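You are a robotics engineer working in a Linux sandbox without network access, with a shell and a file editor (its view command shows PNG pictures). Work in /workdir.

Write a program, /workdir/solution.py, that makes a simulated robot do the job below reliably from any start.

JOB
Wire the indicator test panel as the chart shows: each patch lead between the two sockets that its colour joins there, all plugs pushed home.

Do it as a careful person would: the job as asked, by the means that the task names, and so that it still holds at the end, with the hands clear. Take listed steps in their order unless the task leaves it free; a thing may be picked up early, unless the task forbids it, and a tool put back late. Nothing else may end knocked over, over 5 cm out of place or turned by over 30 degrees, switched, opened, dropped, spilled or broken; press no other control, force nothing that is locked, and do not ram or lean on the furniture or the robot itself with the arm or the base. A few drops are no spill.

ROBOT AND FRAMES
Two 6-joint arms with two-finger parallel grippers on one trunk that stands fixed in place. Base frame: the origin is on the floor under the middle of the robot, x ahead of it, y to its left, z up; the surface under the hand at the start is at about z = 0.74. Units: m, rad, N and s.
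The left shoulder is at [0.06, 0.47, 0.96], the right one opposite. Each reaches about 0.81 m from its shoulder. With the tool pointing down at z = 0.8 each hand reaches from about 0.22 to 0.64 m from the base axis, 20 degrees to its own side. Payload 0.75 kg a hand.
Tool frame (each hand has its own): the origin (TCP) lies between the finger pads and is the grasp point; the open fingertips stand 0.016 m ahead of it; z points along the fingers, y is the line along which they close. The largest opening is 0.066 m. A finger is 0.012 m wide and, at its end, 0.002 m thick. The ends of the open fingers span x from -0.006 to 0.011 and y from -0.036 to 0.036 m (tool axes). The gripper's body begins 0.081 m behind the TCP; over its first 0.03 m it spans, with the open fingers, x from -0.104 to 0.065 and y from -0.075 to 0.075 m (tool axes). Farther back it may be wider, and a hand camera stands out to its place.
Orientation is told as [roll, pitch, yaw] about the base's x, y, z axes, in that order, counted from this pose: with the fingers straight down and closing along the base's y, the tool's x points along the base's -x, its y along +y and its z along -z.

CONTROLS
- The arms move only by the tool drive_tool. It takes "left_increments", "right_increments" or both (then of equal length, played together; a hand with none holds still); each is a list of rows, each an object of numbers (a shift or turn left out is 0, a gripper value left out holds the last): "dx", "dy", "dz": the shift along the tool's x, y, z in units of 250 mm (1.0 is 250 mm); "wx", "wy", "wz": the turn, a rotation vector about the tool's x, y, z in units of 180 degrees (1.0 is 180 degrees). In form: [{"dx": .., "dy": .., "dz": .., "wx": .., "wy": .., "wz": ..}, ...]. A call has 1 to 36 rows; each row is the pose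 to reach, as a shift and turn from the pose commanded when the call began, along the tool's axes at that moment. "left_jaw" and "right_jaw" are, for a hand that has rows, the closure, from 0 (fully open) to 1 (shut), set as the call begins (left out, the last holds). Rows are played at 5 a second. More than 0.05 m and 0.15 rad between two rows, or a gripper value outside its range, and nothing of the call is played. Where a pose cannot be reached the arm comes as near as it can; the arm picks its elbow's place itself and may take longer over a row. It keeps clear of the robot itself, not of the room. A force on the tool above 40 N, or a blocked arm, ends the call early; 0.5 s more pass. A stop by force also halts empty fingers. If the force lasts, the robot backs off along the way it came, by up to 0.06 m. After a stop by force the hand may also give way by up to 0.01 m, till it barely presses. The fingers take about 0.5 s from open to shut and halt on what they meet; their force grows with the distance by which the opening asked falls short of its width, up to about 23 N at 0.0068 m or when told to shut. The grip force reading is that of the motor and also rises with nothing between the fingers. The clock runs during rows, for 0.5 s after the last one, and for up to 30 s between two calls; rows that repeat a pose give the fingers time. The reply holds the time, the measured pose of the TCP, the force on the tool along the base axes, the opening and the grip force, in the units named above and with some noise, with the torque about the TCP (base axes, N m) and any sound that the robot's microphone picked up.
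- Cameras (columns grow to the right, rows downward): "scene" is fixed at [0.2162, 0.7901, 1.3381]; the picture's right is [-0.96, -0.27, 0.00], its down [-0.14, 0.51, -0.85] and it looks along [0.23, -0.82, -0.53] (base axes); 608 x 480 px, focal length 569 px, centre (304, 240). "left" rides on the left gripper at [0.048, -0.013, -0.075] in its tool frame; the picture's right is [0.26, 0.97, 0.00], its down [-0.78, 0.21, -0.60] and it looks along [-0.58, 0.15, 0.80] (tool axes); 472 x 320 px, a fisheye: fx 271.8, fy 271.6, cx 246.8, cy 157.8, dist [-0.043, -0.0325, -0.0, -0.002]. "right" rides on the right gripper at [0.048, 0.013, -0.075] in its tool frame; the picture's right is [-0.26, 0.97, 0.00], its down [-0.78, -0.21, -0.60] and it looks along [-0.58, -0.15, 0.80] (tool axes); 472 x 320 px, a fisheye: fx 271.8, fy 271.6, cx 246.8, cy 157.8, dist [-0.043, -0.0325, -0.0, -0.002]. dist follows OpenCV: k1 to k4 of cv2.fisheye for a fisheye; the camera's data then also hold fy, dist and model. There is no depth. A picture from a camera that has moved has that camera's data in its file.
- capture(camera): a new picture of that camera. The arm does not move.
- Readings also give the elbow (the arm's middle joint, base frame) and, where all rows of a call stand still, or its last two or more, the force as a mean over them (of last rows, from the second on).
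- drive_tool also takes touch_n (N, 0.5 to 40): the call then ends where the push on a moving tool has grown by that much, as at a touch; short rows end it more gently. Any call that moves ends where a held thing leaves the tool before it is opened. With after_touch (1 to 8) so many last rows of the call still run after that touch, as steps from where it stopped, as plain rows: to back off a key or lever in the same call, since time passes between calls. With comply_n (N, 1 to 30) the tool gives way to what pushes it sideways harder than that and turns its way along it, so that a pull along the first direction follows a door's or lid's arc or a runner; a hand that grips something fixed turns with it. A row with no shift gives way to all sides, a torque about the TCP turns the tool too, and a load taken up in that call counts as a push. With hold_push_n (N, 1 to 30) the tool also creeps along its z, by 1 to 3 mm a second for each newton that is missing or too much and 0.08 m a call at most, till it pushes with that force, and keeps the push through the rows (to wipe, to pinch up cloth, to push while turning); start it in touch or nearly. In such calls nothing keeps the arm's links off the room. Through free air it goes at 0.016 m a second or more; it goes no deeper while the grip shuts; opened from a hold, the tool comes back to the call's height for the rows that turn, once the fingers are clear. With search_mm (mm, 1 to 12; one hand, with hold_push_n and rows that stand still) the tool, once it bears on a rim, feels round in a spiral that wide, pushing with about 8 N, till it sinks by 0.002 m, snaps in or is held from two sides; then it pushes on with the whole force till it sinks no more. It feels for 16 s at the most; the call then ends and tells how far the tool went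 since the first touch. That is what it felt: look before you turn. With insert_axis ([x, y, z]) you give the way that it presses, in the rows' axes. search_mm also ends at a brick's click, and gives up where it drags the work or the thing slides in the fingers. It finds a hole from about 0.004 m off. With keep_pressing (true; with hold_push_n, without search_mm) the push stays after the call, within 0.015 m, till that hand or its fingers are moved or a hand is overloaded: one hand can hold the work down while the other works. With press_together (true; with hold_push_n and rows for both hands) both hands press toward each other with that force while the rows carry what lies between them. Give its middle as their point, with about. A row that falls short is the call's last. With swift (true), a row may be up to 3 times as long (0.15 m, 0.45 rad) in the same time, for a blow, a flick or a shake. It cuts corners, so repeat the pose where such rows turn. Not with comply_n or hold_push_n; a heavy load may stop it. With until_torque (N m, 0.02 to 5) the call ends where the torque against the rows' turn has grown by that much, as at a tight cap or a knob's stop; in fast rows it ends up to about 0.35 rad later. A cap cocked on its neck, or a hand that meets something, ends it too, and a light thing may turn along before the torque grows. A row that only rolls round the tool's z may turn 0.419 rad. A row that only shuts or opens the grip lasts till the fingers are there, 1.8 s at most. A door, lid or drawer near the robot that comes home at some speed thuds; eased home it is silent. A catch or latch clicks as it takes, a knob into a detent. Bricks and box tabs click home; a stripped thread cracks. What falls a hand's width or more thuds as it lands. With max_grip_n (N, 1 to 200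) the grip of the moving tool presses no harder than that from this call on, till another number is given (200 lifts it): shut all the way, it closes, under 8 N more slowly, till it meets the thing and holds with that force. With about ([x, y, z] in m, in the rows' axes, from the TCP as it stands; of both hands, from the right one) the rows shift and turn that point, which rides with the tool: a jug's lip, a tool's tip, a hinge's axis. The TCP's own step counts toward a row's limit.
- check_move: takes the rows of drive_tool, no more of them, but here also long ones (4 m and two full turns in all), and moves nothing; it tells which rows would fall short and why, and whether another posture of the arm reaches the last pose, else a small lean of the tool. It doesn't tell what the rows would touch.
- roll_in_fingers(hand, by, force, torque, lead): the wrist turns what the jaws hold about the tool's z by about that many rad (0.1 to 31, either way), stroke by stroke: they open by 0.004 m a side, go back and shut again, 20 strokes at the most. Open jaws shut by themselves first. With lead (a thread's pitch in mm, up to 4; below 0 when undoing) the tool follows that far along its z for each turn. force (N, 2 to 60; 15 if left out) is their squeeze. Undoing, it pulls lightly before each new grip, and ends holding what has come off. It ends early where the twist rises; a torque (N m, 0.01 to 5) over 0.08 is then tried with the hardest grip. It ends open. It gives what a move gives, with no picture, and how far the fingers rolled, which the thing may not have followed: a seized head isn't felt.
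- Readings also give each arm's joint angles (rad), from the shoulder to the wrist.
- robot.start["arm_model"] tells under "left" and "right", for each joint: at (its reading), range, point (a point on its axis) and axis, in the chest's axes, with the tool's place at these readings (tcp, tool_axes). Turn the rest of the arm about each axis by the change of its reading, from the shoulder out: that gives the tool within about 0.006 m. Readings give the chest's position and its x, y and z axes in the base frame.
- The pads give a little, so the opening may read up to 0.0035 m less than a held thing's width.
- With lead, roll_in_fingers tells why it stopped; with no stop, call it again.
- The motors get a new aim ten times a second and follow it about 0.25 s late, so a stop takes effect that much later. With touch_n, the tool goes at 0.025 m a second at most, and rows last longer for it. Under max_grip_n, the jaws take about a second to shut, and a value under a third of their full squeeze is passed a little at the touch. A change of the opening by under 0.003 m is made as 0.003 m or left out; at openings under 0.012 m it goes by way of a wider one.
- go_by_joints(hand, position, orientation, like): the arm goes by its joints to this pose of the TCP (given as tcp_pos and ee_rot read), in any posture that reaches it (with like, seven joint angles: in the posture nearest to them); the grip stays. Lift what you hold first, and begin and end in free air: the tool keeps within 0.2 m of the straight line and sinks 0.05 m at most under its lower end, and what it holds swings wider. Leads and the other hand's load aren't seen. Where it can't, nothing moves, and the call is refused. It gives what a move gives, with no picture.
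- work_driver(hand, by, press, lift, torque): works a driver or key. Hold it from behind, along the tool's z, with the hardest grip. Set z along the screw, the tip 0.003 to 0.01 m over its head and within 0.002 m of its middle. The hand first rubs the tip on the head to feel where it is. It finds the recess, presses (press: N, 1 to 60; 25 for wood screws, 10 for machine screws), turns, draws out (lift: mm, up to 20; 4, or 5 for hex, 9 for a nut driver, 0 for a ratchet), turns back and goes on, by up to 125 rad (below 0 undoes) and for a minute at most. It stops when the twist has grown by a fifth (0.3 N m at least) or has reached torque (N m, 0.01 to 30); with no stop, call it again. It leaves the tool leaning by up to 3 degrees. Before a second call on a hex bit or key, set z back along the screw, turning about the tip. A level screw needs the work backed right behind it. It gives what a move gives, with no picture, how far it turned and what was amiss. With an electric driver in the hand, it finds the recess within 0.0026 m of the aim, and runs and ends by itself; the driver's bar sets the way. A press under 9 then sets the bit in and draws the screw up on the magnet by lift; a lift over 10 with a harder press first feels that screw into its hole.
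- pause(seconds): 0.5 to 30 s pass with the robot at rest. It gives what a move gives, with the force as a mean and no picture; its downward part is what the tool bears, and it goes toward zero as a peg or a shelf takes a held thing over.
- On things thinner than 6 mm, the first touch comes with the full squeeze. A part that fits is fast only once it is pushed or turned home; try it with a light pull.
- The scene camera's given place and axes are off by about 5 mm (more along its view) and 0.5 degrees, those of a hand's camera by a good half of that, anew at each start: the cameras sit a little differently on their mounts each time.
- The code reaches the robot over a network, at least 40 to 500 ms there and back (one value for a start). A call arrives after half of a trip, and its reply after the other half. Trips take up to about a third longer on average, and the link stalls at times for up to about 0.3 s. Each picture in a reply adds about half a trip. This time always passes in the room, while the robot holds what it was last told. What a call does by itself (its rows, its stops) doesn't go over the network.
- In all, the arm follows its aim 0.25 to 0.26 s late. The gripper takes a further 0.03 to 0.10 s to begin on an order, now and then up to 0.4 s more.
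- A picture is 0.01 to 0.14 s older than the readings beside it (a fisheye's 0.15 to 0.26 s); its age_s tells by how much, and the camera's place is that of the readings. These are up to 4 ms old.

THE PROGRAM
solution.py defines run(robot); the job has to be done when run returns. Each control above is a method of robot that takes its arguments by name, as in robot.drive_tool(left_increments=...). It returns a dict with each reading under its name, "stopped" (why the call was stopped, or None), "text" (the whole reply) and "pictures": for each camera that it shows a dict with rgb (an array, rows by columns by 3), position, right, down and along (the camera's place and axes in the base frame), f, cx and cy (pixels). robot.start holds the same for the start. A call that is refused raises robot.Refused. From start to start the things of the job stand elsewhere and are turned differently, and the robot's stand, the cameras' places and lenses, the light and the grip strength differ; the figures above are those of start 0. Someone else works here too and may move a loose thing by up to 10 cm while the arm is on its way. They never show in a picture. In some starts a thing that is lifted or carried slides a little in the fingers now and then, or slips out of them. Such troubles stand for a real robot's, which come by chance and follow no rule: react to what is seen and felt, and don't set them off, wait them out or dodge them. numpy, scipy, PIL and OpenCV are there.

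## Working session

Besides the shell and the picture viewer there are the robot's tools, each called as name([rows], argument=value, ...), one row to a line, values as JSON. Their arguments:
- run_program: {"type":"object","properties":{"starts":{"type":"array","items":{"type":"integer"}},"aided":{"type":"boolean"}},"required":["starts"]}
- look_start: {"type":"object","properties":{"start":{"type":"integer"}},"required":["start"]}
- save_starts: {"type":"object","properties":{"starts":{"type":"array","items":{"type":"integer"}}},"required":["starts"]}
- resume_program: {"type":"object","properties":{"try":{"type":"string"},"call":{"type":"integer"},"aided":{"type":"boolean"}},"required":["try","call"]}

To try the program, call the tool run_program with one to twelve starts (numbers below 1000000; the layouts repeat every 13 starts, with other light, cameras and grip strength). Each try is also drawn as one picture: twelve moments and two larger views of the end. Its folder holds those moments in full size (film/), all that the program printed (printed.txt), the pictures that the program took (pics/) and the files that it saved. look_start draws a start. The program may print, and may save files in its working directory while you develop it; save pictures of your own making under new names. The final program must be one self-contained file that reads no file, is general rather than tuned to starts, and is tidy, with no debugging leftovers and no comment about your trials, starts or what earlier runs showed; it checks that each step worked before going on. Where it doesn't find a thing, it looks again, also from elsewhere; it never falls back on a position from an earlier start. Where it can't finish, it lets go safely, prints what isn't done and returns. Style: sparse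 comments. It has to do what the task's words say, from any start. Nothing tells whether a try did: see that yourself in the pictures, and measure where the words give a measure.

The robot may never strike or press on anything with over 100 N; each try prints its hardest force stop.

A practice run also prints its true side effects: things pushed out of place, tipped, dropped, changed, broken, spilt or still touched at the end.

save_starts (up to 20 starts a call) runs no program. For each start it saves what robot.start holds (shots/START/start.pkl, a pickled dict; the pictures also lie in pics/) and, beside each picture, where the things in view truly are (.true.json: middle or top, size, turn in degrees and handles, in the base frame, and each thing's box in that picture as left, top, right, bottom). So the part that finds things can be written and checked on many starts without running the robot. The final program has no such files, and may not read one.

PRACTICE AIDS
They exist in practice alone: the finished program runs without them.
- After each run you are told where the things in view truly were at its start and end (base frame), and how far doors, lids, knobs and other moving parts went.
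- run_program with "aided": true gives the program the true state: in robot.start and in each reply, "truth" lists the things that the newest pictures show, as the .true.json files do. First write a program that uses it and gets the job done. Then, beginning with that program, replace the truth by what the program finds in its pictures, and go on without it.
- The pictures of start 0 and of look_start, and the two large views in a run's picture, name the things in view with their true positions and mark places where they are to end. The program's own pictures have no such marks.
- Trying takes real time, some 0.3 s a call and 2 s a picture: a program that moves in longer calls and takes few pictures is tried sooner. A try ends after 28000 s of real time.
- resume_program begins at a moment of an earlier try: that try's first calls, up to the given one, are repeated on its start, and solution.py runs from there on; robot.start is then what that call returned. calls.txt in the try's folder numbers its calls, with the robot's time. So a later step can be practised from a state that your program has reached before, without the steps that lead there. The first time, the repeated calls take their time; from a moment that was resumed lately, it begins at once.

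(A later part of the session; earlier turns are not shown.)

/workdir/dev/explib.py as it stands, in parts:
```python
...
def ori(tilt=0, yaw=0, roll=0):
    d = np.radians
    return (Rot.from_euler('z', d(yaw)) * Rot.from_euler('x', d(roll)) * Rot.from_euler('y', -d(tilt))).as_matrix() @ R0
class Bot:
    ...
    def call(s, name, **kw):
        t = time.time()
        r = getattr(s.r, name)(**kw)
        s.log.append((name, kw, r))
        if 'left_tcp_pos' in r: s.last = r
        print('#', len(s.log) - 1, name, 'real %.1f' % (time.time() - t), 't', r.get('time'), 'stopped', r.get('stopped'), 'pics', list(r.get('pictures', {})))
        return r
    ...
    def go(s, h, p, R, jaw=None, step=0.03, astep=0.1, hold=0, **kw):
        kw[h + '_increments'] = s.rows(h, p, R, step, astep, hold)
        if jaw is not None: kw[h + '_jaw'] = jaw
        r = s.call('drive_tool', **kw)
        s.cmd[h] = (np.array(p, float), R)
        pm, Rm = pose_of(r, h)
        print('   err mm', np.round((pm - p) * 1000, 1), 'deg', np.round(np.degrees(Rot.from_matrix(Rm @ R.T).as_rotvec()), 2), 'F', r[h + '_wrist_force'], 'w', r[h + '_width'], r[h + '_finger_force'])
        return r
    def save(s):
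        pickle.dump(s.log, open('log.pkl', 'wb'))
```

run_program(starts=[0], aided=true)

```text
start 0: the program ran to its end; ended at 19 s after 17 calls; force stops 0; side effects: none; picture: runs/002_start0/film.png
truly, at the start (base frame, m): red patch lead middle [0.305, 0.163, 0.742]; red banana plug middle [0.459, 0.145, 0.746], turned 82.0 degrees; red banana plug middle [0.39, 0.081, 0.746], turned 70.0 degrees; yellow patch lead middle [0.342, -0.025, 0.742]; yellow banana plug middle [0.471, -0.062, 0.746], turned 62.0 degrees; yellow banana plug middle [0.449, -0.108, 0.746], turned 61.0 degrees; black patch lead middle [0.277, 0.287, 0.742]; black banana plug middle [0.412, 0.298, 0.746], turned 84.0 degrees; black banana plug middle [0.406, 0.247, 0.746], turned 84.0 degrees; green patch lead middle [0.313, 0.061, 0.744]; green banana plug middle [0.463, 0.04, 0.746], turned 77.0 degrees; green banana plug middle [0.411, 0.007, 0.747], turned 84.0 degrees
truly, at the end (base frame, m): red patch lead middle [0.305, 0.163, 0.742]; red banana plug middle [0.459, 0.145, 0.746], turned 82.0 degrees; red banana plug middle [0.39, 0.081, 0.746], turned 70.0 degrees; yellow patch lead middle [0.342, -0.025, 0.742]; yellow banana plug middle [0.471, -0.062, 0.746], turned 62.0 degrees; yellow banana plug middle [0.449, -0.108, 0.746], turned 61.0 degrees; black patch lead middle [0.277, 0.287, 0.742]; black banana plug middle [0.412, 0.298, 0.746], turned 84.0 degrees; black banana plug middle [0.406, 0.247, 0.746], turned 84.0 degrees; green patch lead middle [0.313, 0.061, 0.744]; green banana plug middle [0.463, 0.04, 0.746], turned 77.0 degrees; green banana plug middle [0.411, 0.007, 0.747], turned 84.0 degrees
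3.   1.7  0.4] deg [ 0.11  0.48 -0.18] F [3.0, 7.1, 1.0] w 0.0659 0.1
# 12 capture real 0.6 t None stopped None pics ['right']
# 13 drive_tool real 0.9 t 16.0 stopped None pics []
   err mm [-4.1  1.3  4.2] deg [ 0.1   0.61 -0.34] F [-8.9, -9.4, 3.0] w 0.0659 0.1
# 14 capture real 0.5 t None stopped None pics ['right']
# 15 drive_tool real 0.6 t 17.9 stopped None pics []
   err mm [-0.2 -3.3  3.9] deg [-0.31  0.34 -0.4 ] F [-7.3, -10.5, 3.9] w 0.0659 0.1
# 16 capture real 0.5 t None stopped None pics ['right']
# 17 capture real 0.4 t None stopped None pics ['scene']
[{'name': 'red patch lead', 'centre': [0.305, 0.163, 0.742], 'corners': [[0.221, 0.177, 0.742], [0.366, 0.09, 0.746], [0.433, 0.148, 0.746], [0.238, 0.218, 0.742]], 'top_z': 0.746}, {'name': 'red banana plug', 'centre': [0.459, 0.145, 0.746], 'size': [0.013, 0.013, 0.056], 'yaw': 82.0, 'tilt': 90, 'foot_top_z': [0.74, 0.753]}, {'name': 'red banana plug', 'centre': [0.39, 0.081, 0.746], 'size': [0.013, 0.013, 0.056], 'yaw': 70.0, 'tilt': 90, 'foot_top_z': [0.74, 0.753]}, {'name': 'yellow patch lead', 'centre': [0.342, -0.025, 0.742], 'corners': [[0.26, -0.009, 0.742], [0.426, -0.096, 0.746], [0.449, -0.05, 0.746], [0.288, 0.034, 0.742]], 'top_z': 0.746}, {'name': 'yellow banana plug', 'centre': [0.471, -0.062, 0.746], 'size': [0.013, 0.013, 0.056], 'yaw': 62.0, 'tilt': 90, 'foot_top_z': [0.74, 0.753]}, {'name': 'yellow banana plug', 'centre': [0.449, -0.108, 0.746], 'size': [0.013, 0.013, 0.056], 'yaw': 61.0, 'tilt': 90, 'foot_top_z': [0.74, 0.753]}, {'name': 'black patch lead', 'centre': [0.277, 0.287, 0.742], 'corners': [[0.191, 0.276, 0.741], [0.38, 0.249, 0.746], [0.386, 0.301, 0.746], [0.201, 0.323, 0.742]], 'top_z': 0.746}, {'name': 'black banana plug', 'centre': [0.412, 0.298, 0.746], 'size': [0.013, 0.013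, 0.056], 'yaw': 84.0, 'tilt': 90, 'foot_top_z': [0.74, 0.753]}, {'name': 'black banana plug', 'centre': [0.406, 0.247, 0.746], 'size': [0.013, 0.013, 0.056], 'yaw': 84.0, 'tilt': 90, 'foot_top_z': [0.74, 0.753]}, {'name': 'green patch lead', 'centre': [0.313, 0.061, 0.744], 'corners': [[0.227, 0.075, 0.742], [0.385, 0.009, 0.748], [0.438, 0.046, 0.746], [0.246, 0.115, 0.742]], 'top_z': 0.748}, {'name': 'green banana plug', 'centre': [0.463, 0.04, 0.746], 'size': [0.013, 0.013, 0.056], 'yaw': 77.0, 'tilt': 90, 'foot_top_z': [0.74, 0.753]}, {'name': 'green banana plug', 'centre': [0.411, 0.007, 0.747], 'size': [0.013, 0.013, 0.056], 'yaw': 84.0, 'tilt': 88, 'foot_top_z': [0.739, 0.754]}]
```

```bash
cd /workdir; ls -R runs/002_start0 | head -60; cat runs/002_start0/printed.txt | cut -c1-400 | head -90; cat > dev/mont.py <<'EOF'
import sys, glob
from PIL import Image, ImageDraw
def mont(files, out, cols=3, scale=1.0, rot=True, labels=None):
    ims=[]
    for f in files:
        im=Image.open(f).convert('RGB') if isinstance(f,str) else Image.fromarray(f)
        if rot and im.size==(472,320): im=im.rotate(180)
        if scale!=1: im=im.resize((int(im.width*scale),int(im.height*scale)),Image.BICUBIC)
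        ims.append(im)
    w=max(i.width for i in ims); h=max(i.height for i in ims)
    W=Image.new('RGB',(w*cols,h*((len(ims)+cols-1)//cols)))
    for i,im in enumerate(ims):
        W.paste(im,(w*(i%cols),h*(i//cols)))
        lab=labels[i] if labels else (files[i].split('/')[-1] if isinstance(files[i],str) else '')
        ImageDraw.Draw(W).text((w*(i%cols)+3,h*(i//cols)+3),str(lab),fill=(255,0,255))
    W.save(out)
if __name__=='__main__':
    mont(sys.argv[4:], sys.argv[1], int(sys.argv[2]), float(sys.argv[3]))
EOF
python3 dev/mont.py view/m.png 3 1.3 $(ls runs/002_start0/pics/*.png | grep -v scene | tail -7)
```

```text
runs/002_start0:
calls.txt
film
film.png
log.pkl
pics
printed.txt
solution.py

runs/002_start0/film:
00_0s.png
01_0s.png
02_6s.png
03_6s.png
04_9s.png
05_9s.png
06_16s.png
07_16s.png
08_19s.png
09_19s.png
10_19s.png
11_19s.png

runs/002_start0/pics:
000_left.json
000_left.png
000_right.json
000_right.png
000_scene.json
000_scene.png
002_left.json
002_left.png
004_left.json
004_left.png
007_left.json
007_left.png
009_left.json
009_left.png
010_scene.json
010_scene.png
013_right.json
013_right.png
016_right.json
016_right.png
018_right.json
018_right.png
019_scene.json
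019_scene.png
dict_keys(['stopped', 'text', 'time', 'left_tcp_pos', 'left_ee_rot', 'left_wrist_force', 'left_ft_torque', 'left_width', 'left_finger_force', 'left_joint angles', 'left_elbow', 'right_tcp_pos', 'right_ee_rot', 'right_wrist_force', 'right_ft_torque', 'right_width', 'right_finger_force', 'right_joint angles', 'right_elbow', 'chest position', 'chest axes', 'truth', 'pictures', 'arm_model'])
# 1 drive_tool real 0.8 t 1.9 stopped None pics []
   err mm [ 1.  -2.   5.8] deg [-0.73 -0.1   0.35] F [1.3, -1.1, 4.5] w 0.0659 0.2
time: 1.9
left_tcp_pos: [0.361, 0.218, 0.9258]
left_ee_rot: [-0.014, -0.438, 0.012]
left_wrist_force: [1.3, -1.1, 4.5]
left_ft_torque: [0.16, 0.11, 0.14]
left_width: 0.0659
left_finger_force: 0.2
left_joint angles: [0.859, 0.04, 0.0, 2.058, -0.457, 0.794, 1.148]
left_elbow: [0.1068, 0.4161, 1.2568]
right_tcp_pos: [0.2853, -0.0517, 1.0424]
right_ee_rot: [-0.012, 0.005, 0.002]
right_wrist_force: [-0.7, -0.3, 0.6]
right_ft_torque: [-0.14, 0.09, 0.02]
right_width: 0.0659
right_finger_force: 0.0
right_joint angles: [1.077, 0.433, 0.0, 1.023, 0.0, 1.7, 1.075]
right_elbow: [0.1449, -0.3119, 1.2071]
left joints allow a turn about the tool's z of: [4.189, -1.92]
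chest position: [-0.0001, -0.0001, 0.9599]
chest axes: [[1.0, 0.0, 0.0], [0.0, 1.0, 0.0], [0.0, 0.0, 1.0]]
dict_keys(['stopped', 'text', 'time', 'left_tcp_pos', 'left_ee_rot', 'left_wrist_force', 'left_ft_torque', 'left_width', 'left_finger_force', 'left_joint angles', 'left_elbow', 'right_tcp_pos', 'right_ee_rot', 'right_wrist_force', 'right_ft_torque', 'right_width', 'right_finger_force', 'right_joint angles', 'right_elbow', "left joints allow a turn about the tool's z of", 'chest position', 'chest a
# 2 capture real 0.6 t None stopped None pics ['left']
taken
dict_keys(['stopped', 'text', 'taken', 'truth', 'pictures'])
# 3 drive_tool real 0.8 t 4.2 stopped None pics []
   err mm [-3.3  0.7  3. ] deg [0.1  0.21 0.06] F [-6.8, 5.1, 3.6] w 0.0659 0.1
# 4 capture real 0.6 t None stopped None pics ['left']
# 5 drive_tool real 0.6 t 5.9 stopped None pics []
   err mm [-4.2 -0.5  2.6] deg [ 0.1  -0.02 -0.11] F [-7.7, 5.4, 3.6] w 0.013 0.0
# 6 capture real 0.5 t None stopped None pics ['left']
# 7 drive_tool real 0.7 t 8.1 stopped None pics []
   err mm [0.6 2.  2.4] deg [-0.   -0.08 -0.23] F [-6.6, 8.3, 3.4] w 0.0659 0.2
# 8 capture real 0.5 t None stopped None pics ['left']
# 9 capture real 0.5 t None stopped None pics ['scene']
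# 10 drive_tool real 1.2 t 11.7 stopped None pics []
   err mm [ 2.6 -3.2 -2.9] deg [ 0.1   0.21 -0.11] F [6.1, -6.0, -0.3] w 0.0659 0.1
# 11 drive_tool real 0.7 t 13.5 stopped None pics []
   err mm [-3.   1.7  0.4] deg [ 0.11  0.48 -0.18] F [3.0, 7.1, 1.0] w 0.0659 0.1
# 12 capture real 0.6 t None stopped None pics ['right']
# 13 drive_tool real 0.9 t 16.0 stopped None pics []
   err mm [-4.1  1.3  4.2] deg [ 0.1   0.61 -0.34] F [-8.9, -9.4, 3.0] w 0.0659 0.1
# 14 capture real 0.5 t None stopped None pics ['right']
# 15 drive_tool real 0.6 t 17.9 stopped None pics []
   err mm [-0.2 -3.3  3.9] deg [-0.31  0.34 -0.4 ] F [-7.3, -10.5, 3.9] w 0.0659 0.1
# 16 capture real 0.5 t None stopped None pics ['right']
# 17 capture real 0.4 t None stopped None pics ['scene']
[{'name': 'red patch lead', 'centre': [0.305, 0.163, 0.742], 'corners': [[0.221, 0.177, 0.742], [0.366, 0.09, 0.746], [0.433, 0.148, 0.746], [0.238, 0.218, 0.742]], 'top_z': 0.746}, {'name': 'red banana plug', 'centre': [0.459, 0.145, 0.746], 'size': [0.013, 0.013, 0.056], 'yaw': 82.0, 'tilt': 90, 'foot_top_z': [0.74, 0.753]}, {'name': 'red banana plug', 'centre': [0.39, 0.081, 0.746], 'size': [0.
```

View /workdir/view/m.png

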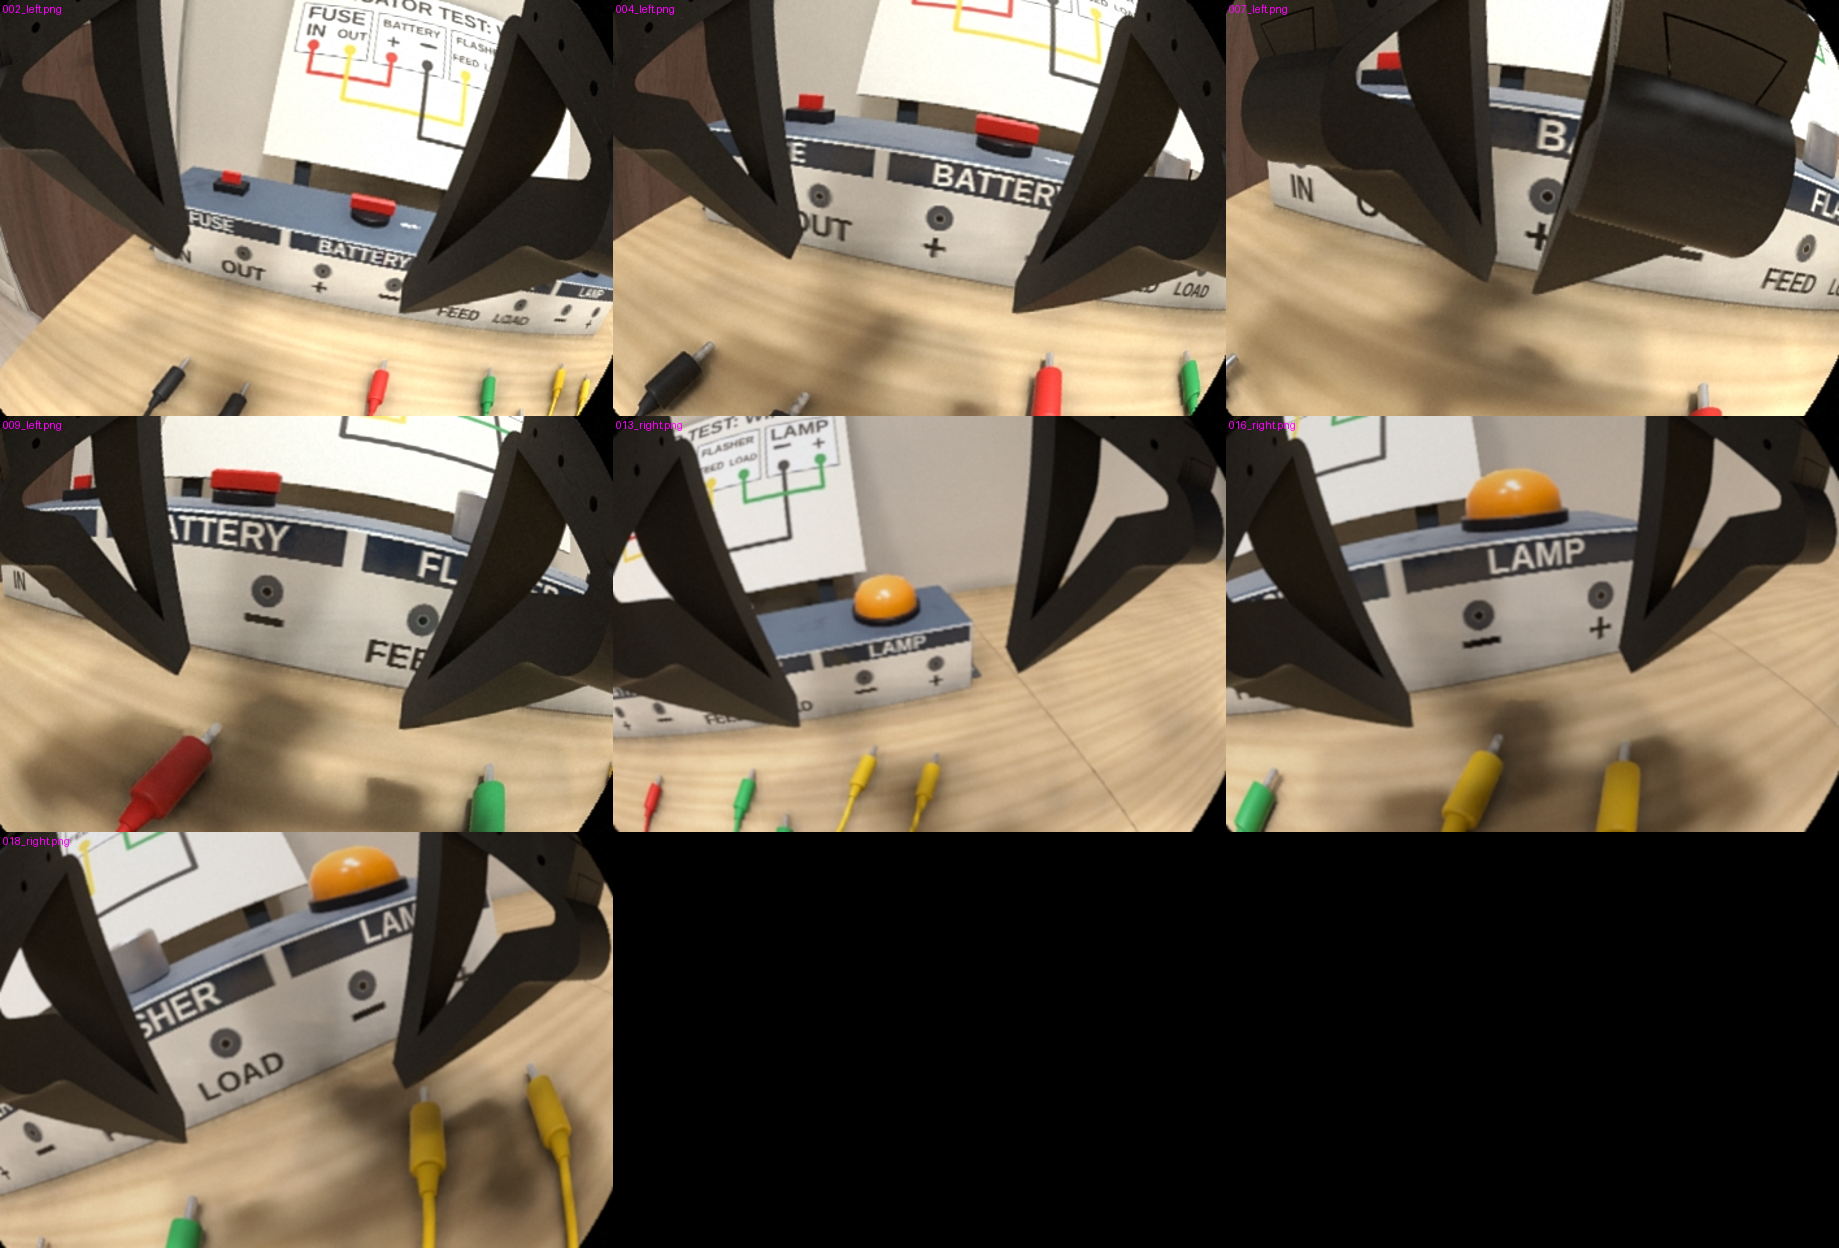

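```bash
cd /workdir; cat > dev/cam.py <<'EOF'
import numpy as np, cv2, pickle, json
class Cam:
    def __init__(s, p):
        s.rgb = p['rgb']; s.p = np.array(p['position'], float)
        R = np.column_stack([p['right'], p['down'], p['along']]).astype(float)
        u, _, vt = np.linalg.svd(R); s.R = u @ vt
        s.f = np.array([p['f'], p.get('fy', p['f'])]); s.c = np.array([p['cx'], p['cy']])
        s.k = np.array(p['dist']) if p.get('model') == 'fisheye' else None
    def proj(s, X):
        v = (np.asarray(X, float) - s.p) @ s.R
        if s.k is None: return v[..., :2] / v[..., 2:] * s.f + s.c
        r = np.hypot(v[..., 0], v[..., 1]) + 1e-12; t = np.arctan2(r, v[..., 2]); t2 = t * t
        td = t * (1 + t2 * (s.k[0] + t2 * (s.k[1] + t2 * (s.k[2] + t2 * s.k[3]))))
        return v[..., :2] * (td / r)[..., None] * s.f + s.c
    def ray(s, uv):
        m = (np.asarray(uv, float) - s.c) / s.f
        if s.k is None: v = np.concatenate([m, np.ones(m.shape[:-1] + (1,))], -1)
        else:
            td = np.linalg.norm(m, axis=-1) + 1e-12; t = td.copy()
            for _ in range(20):
                t2 = t * t; t = td / (1 + t2 * (s.k[0] + t2 * (s.k[1] + t2 * (s.k[2] + t2 * s.k[3]))))
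            v = np.concatenate([m * (np.sin(t) / td)[..., None], np.cos(t)[..., None]], -1)
        v = v @ s.R.T
        return v / np.linalg.norm(v, axis=-1, keepdims=True)
    def onz(s, uv, z):
        d = s.ray(uv); return s.p + d * ((z - s.p[2]) / d[..., 2])[..., None]
    def sample(s, X):
        uv = s.proj(X).astype(np.float32)
        return cv2.remap(s.rgb, uv[..., 0], uv[..., 1], cv2.INTER_CUBIC)
EOF
python3 - <<'EOF'
import sys; sys.path.insert(0,'dev')
from cam import *
from mont import mont
ims=[]
for s in (0,7,12,9):
    d=pickle.load(open(f'shots/{s}/start.pkl','rb')); c=Cam(d['pictures']['scene'])
    ys=np.arange(0.42,-0.42,-0.001); xs=np.arange(0.72,0.18,-0.001)
    X=np.stack(np.broadcast_arrays(xs[:,None],ys[None],0.74),-1)
    im=c.sample(X).copy()
    for x in np.arange(0.2,0.72,0.05): 
        v=int(round((0.72-x)*1000)); cv2.line(im,(0,v),(8,v),(255,0,255)); cv2.putText(im,'%.2f'%x,(10,v+4),0,0.35,(255,0,255))
    for y in np.arange(-0.4,0.41,0.05):
        u=int(round((0.42-y)*1000)); cv2.line(im,(u,0),(u,8),(255,0,255)); cv2.putText(im,'%.2f'%y,(u-12,20),0,0.35,(255,0,255))
    ims.append(im)
mont(ims,'view/m.png',2)
log=pickle.load(open('runs/002_start0/log.pkl','rb'))
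print(log[2][2]['truth'][:3])
print(log[2][2]['pictures']['left'].keys())
EOF
ls runs/002_start0/pics; cat runs/002_start0/calls.txt | cut -c1-200
```

```text
[{'name': 'red patch lead', 'centre': [0.305, 0.163, 0.742], 'corners': [[0.221, 0.177, 0.742], [0.366, 0.09, 0.746], [0.433, 0.148, 0.746], [0.238, 0.218, 0.742]], 'top_z': 0.746}, {'name': 'red banana plug', 'centre': [0.459, 0.145, 0.746], 'size': [0.013, 0.013, 0.056], 'yaw': 82.0, 'tilt': 90, 'foot_top_z': [0.74, 0.753]}, {'name': 'red banana plug', 'centre': [0.39, 0.081, 0.746], 'size': [0.013, 0.013, 0.056], 'yaw': 70.0, 'tilt': 90, 'foot_top_z': [0.74, 0.753]}]
dict_keys(['position', 'right', 'down', 'along', 'f', 'cx', 'cy', 'fy', 'dist', 'model', 'age_s', 'rgb'])
000_left.json
000_left.png
000_right.json
000_right.png
000_scene.json
000_scene.png
002_left.json
002_left.png
004_left.json
004_left.png
007_left.json
007_left.png
009_left.json
009_left.png
010_scene.json
010_scene.png
013_right.json
013_right.png
016_right.json
016_right.png
018_right.json
018_right.png
019_scene.json
019_scene.png
1 1.9 s drive_tool
2 2.2 s capture
3 4.2 s drive_tool
4 4.5 s capture
5 5.9 s drive_tool
6 6.3 s capture
7 8.1 s drive_tool
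8 8.4 s capture
9 8.9 s capture
10 11.7 s drive_tool
11 13.5 s drive_tool
12 13.8 s capture
13 16.0 s drive_tool
14 16.3 s capture
15 17.9 s drive_tool
16 18.2 s capture
17 18.7 s capture
```

View /workdir/view/m.png

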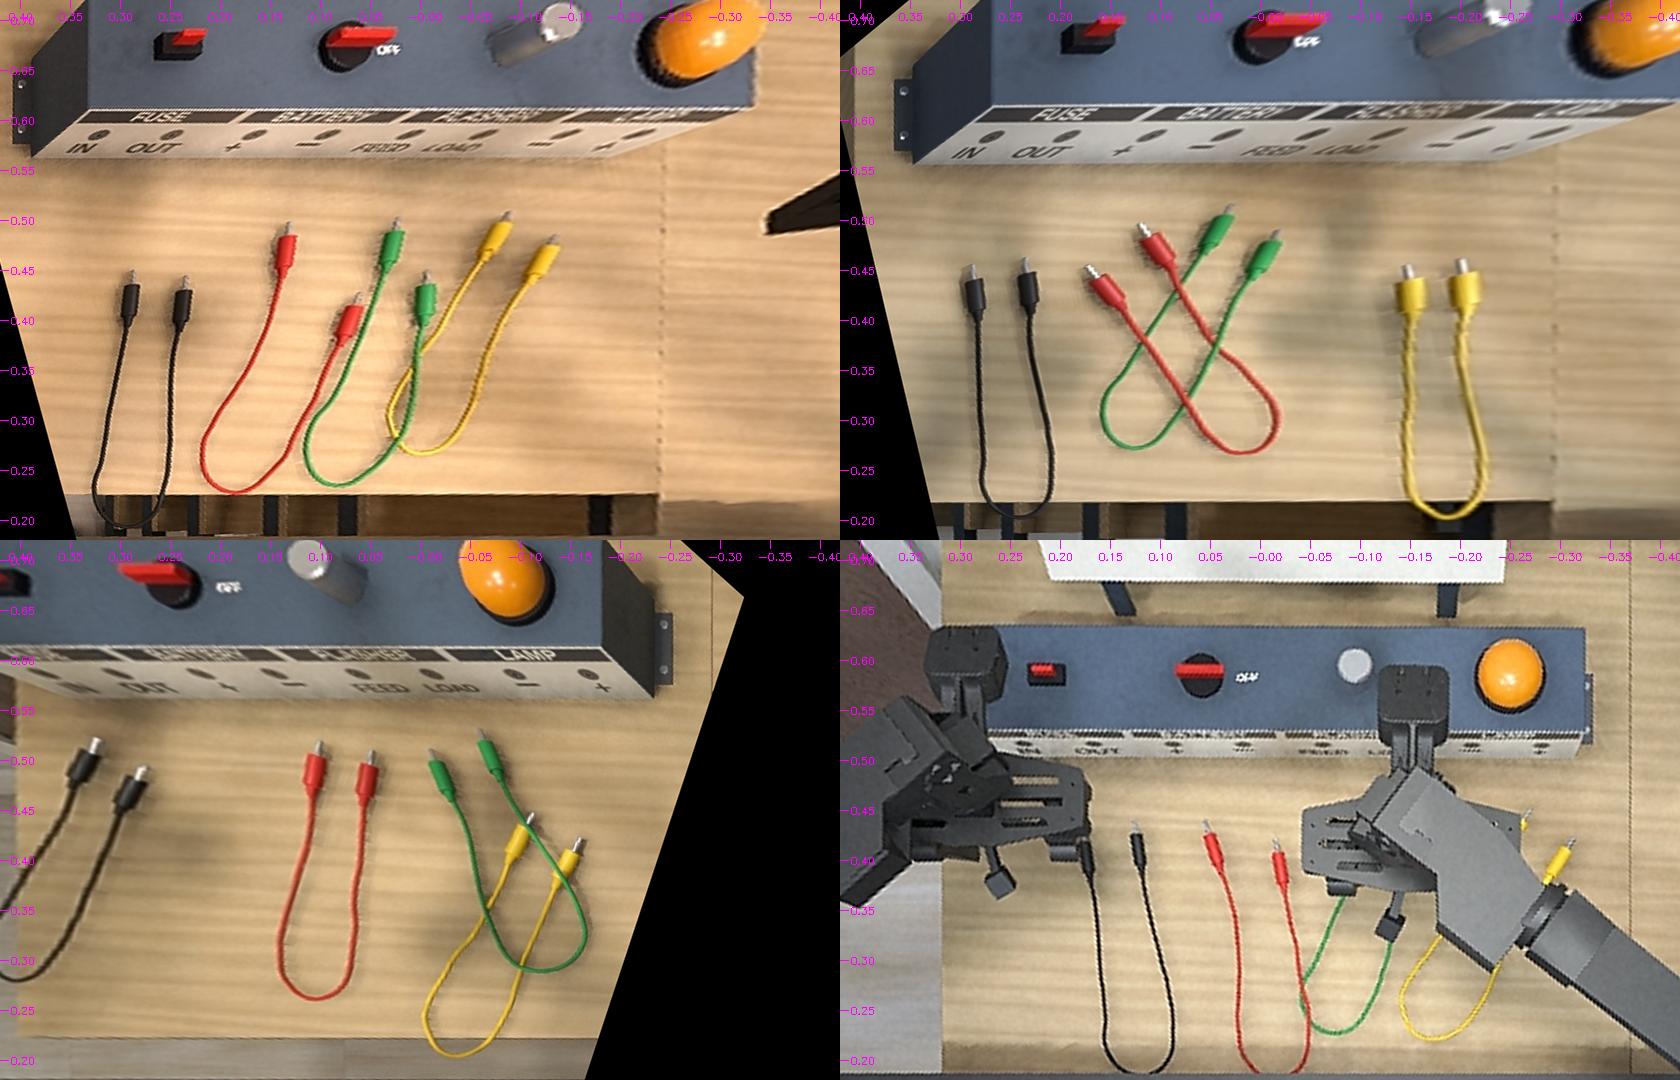

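```bash
cd /workdir; python3 - <<'EOF'
import sys; sys.path.insert(0,'dev')
from cam import *
from mont import mont
ims=[]
def face(c,x0,y0=0.42):
    ys=np.arange(y0,y0-0.7,-0.0004); zs=np.arange(0.86,0.72,-0.0004)
    X=np.stack(np.broadcast_arrays(x0,ys[None],zs[:,None]),-1)
    im=c.sample(X).copy()
    for z in np.arange(0.72,0.86,0.02): 
        v=int(round((0.86-z)*2500)); cv2.line(im,(0,v),(8,v),(255,0,255)); cv2.putText(im,'%.2f'%z,(10,v+4),0,0.35,(255,0,255))
    for y in np.arange(-0.4,0.41,0.05):
        u=int(round((y0-y)*2500)); cv2.line(im,(u,0),(u,8),(255,0,255)); cv2.putText(im,'%.2f'%y,(u-12,20),0,0.35,(255,0,255))
    return im
for s,x0 in ((0,0.563),(7,0.557),(12,0.563)):
    d=pickle.load(open(f'shots/{s}/start.pkl','rb')); c=Cam(d['pictures']['scene'])
    ims.append(face(c,x0))
log=pickle.load(open('runs/002_start0/log.pkl','rb'))
ims.append(face(Cam(log[2][2]['pictures']['left']),0.563))
mont(ims,'view/m.png',1)
EOF
```

```text
(no output)
```

View /workdir/view/m.png

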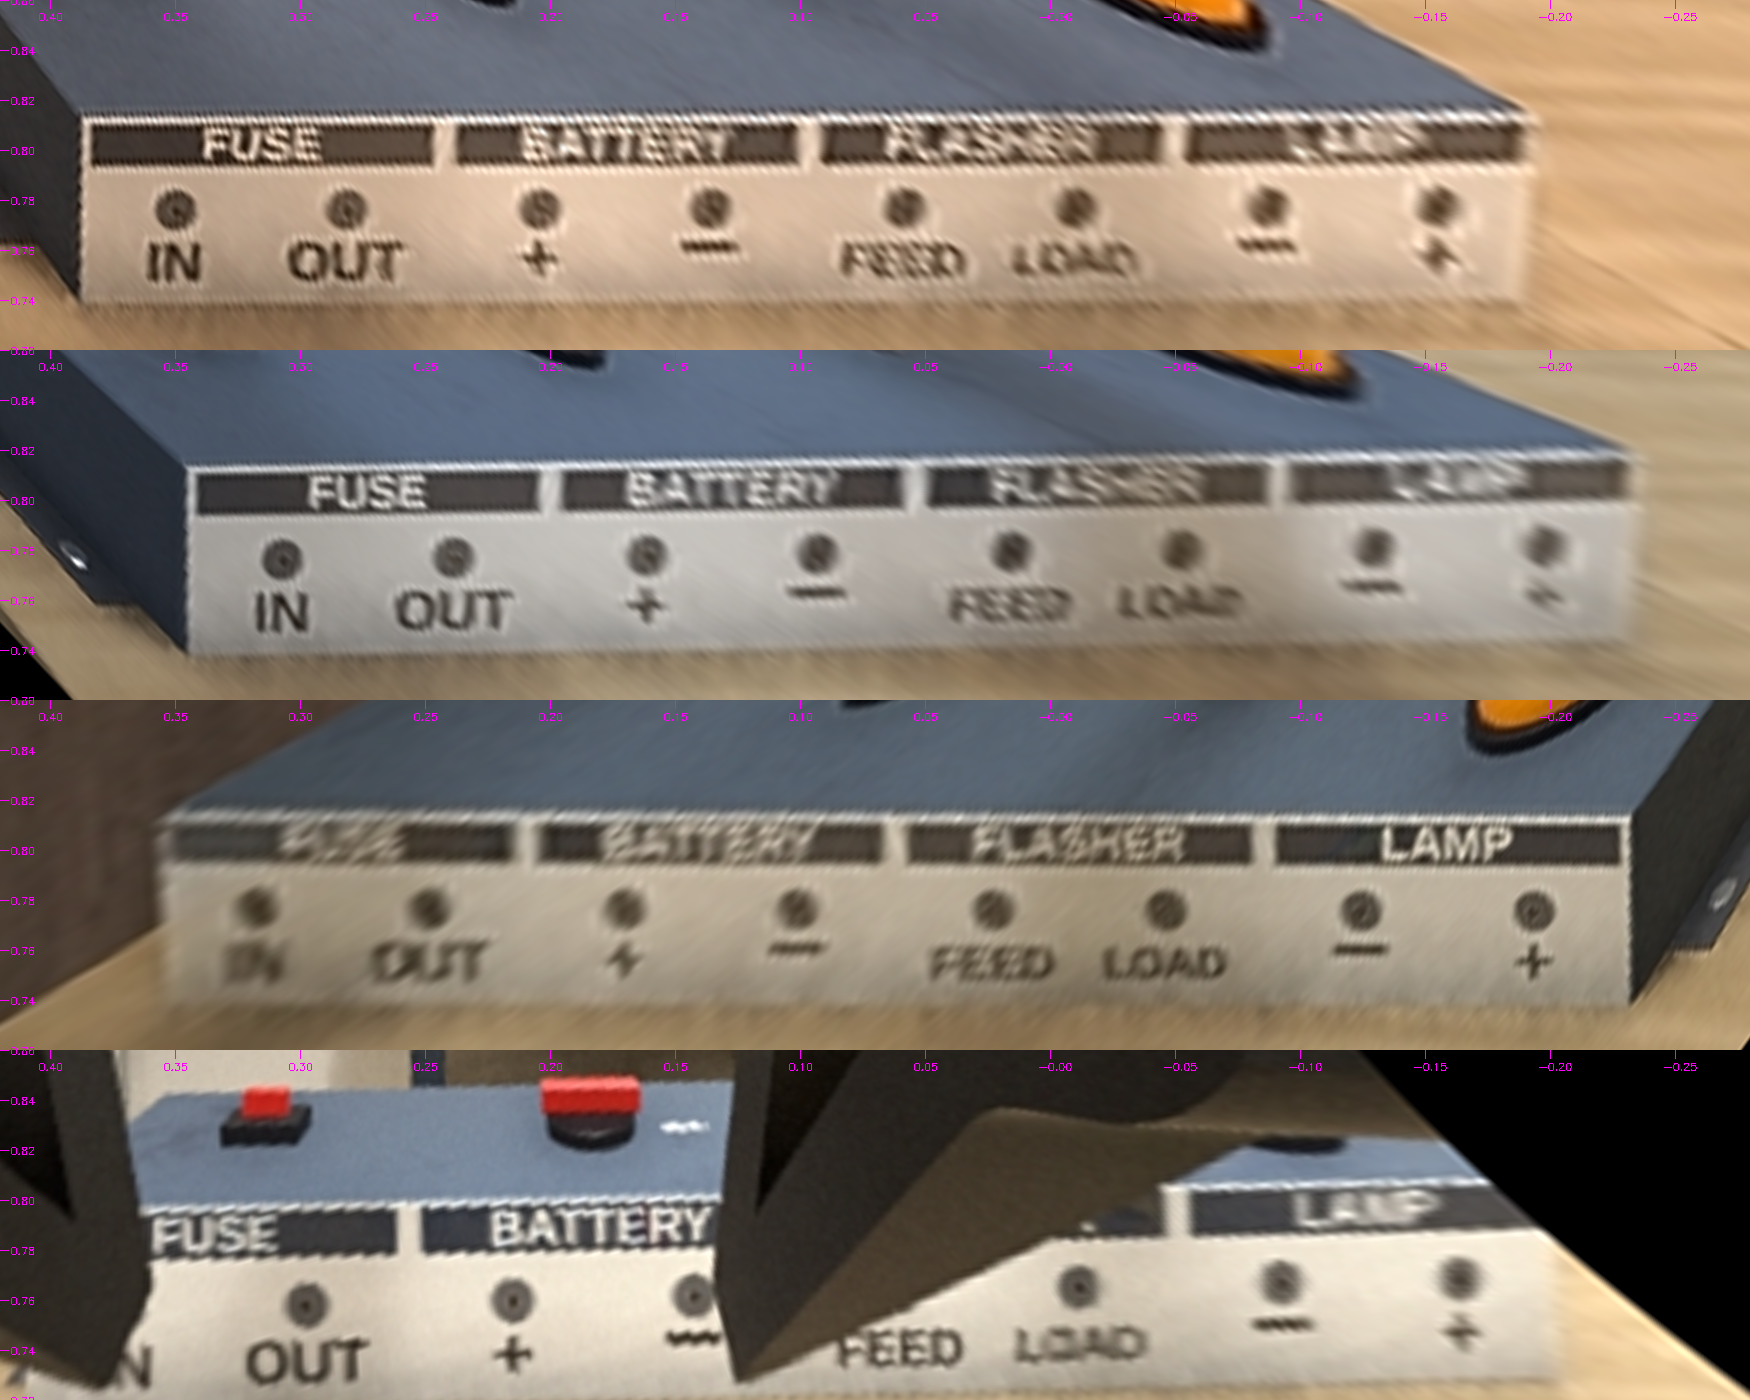

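```bash
cd /workdir; python3 - <<'EOF'
from PIL import Image
def crop(f,box,s):
    im=Image.open(f).rotate(180).crop(box); return im.resize((im.width*s,im.height*s),Image.BICUBIC)
W=Image.new('RGB',(1800,900))
W.paste(crop('runs/002_start0/pics/009_left.png',(100,60,350,320),3),(0,0))
W.paste(crop('runs/002_start0/pics/007_left.png',(170,80,300,250),4),(750,0))
W.paste(crop('runs/002_start0/pics/018_right.png',(260,150,430,320),3),(1280,0))
W.paste(crop('runs/002_start0/pics/009_left.png',(180,110,230,160),7),(1280,520))
W.save('view/m.png')
EOF
```

```text
(no output)
```

View /workdir/view/m.png

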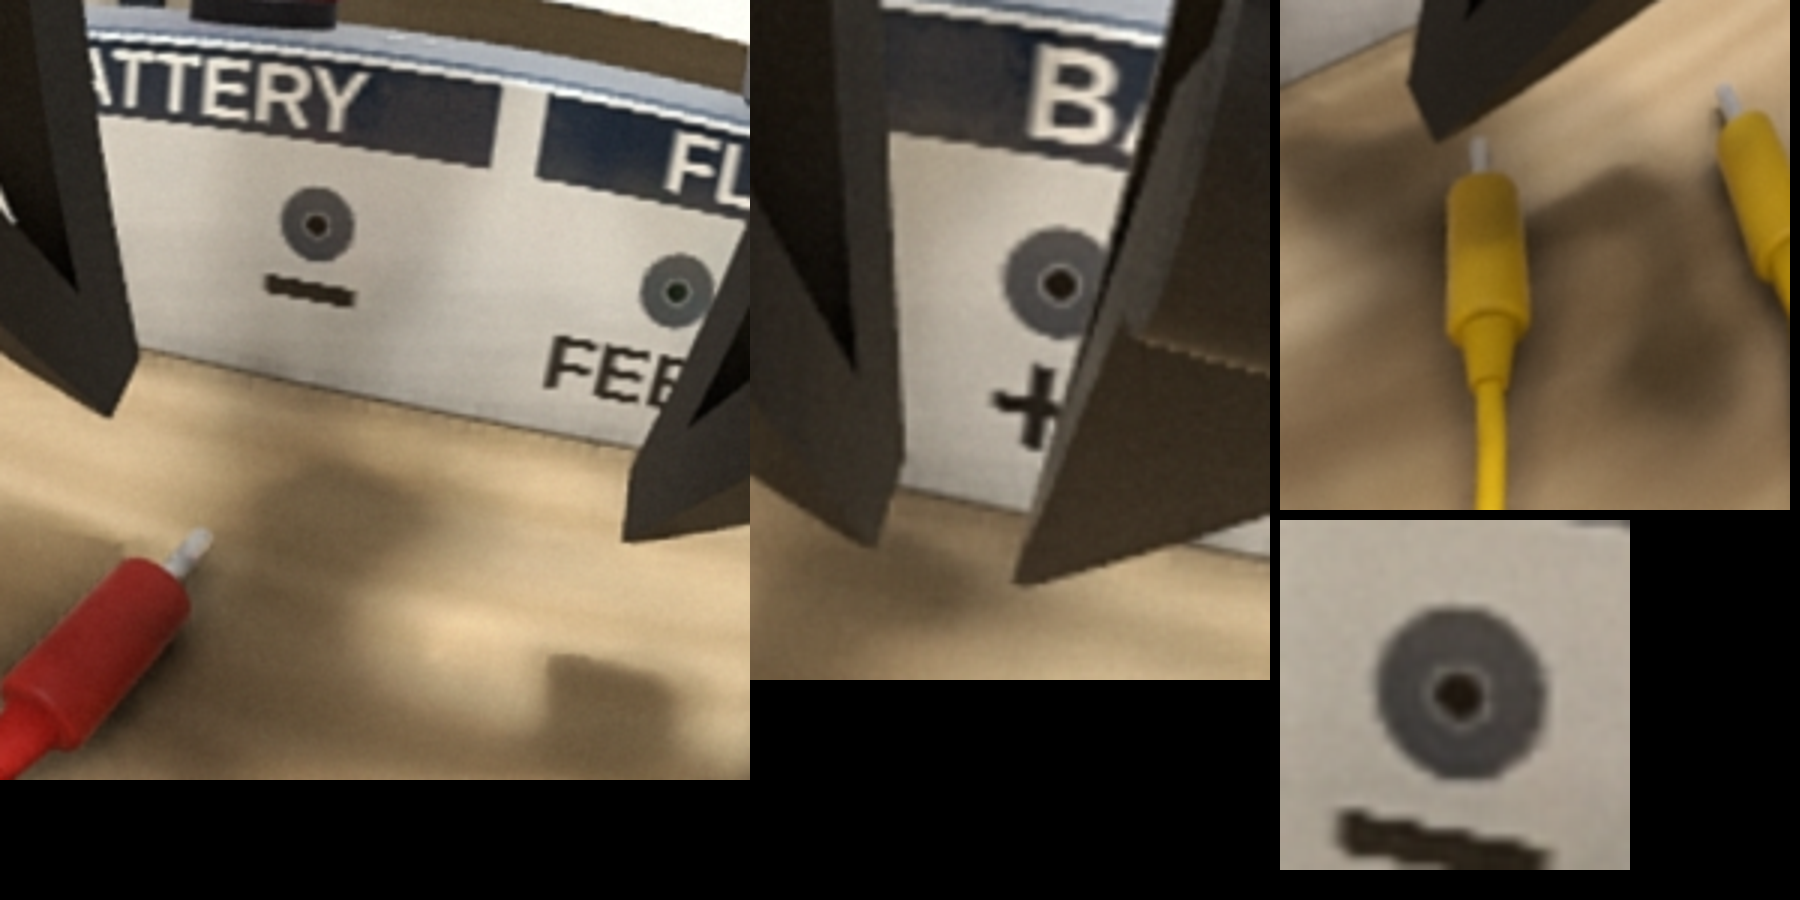

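```bash
cd /workdir; cat > dev/e2.py <<'EOF'
def run(robot):
    b = Bot(robot)
    try:
        b.go('left', [0.30, 0.36, 1.0], ori(20))
        b.go('right', [0.30, -0.36, 1.0], ori(20))
        b.call('capture', camera='scene')
        for h, s in (('left', 1), ('right', -1)):
            def look(p, R, jaw=None):
                b.go(h, [p[0], s * p[1], p[2]], R, jaw=jaw, hold=2); b.call('capture', camera=h)
            look([0.32, 0.25, 1.0], ori(10))
            look([0.32, 0.24, 0.92], ori(20))
            look([0.30, 0.05, 0.92], ori(5))
            look([0.36, 0.07, 0.84], ori(20))
            look([0.44, 0.07, 0.80], ori(20, roll=-15 * s))
            look([0.45, 0.14, 0.79], ori(20))
            look([0.45, 0.21, 0.79], ori(20))
            look([0.40, 0.2, 0.80], ori(20, yaw=25))
            look([0.33, 0.2, 0.81], ori(-25), 0.0)
            look([0.33, 0.2, 0.81], ori(-25), 0.3)
            look([0.33, 0.2, 0.81], ori(-25), 0.55)
            look([0.33, 0.2, 0.81], ori(-25), 0.8)
            b.go(h, [0.30, s * 0.36, 1.0], ori(20), jaw=0.0)
    finally:
        b.save()
EOF
cat dev/explib.py dev/e2.py > solution.py
```

```text
(no output)
```

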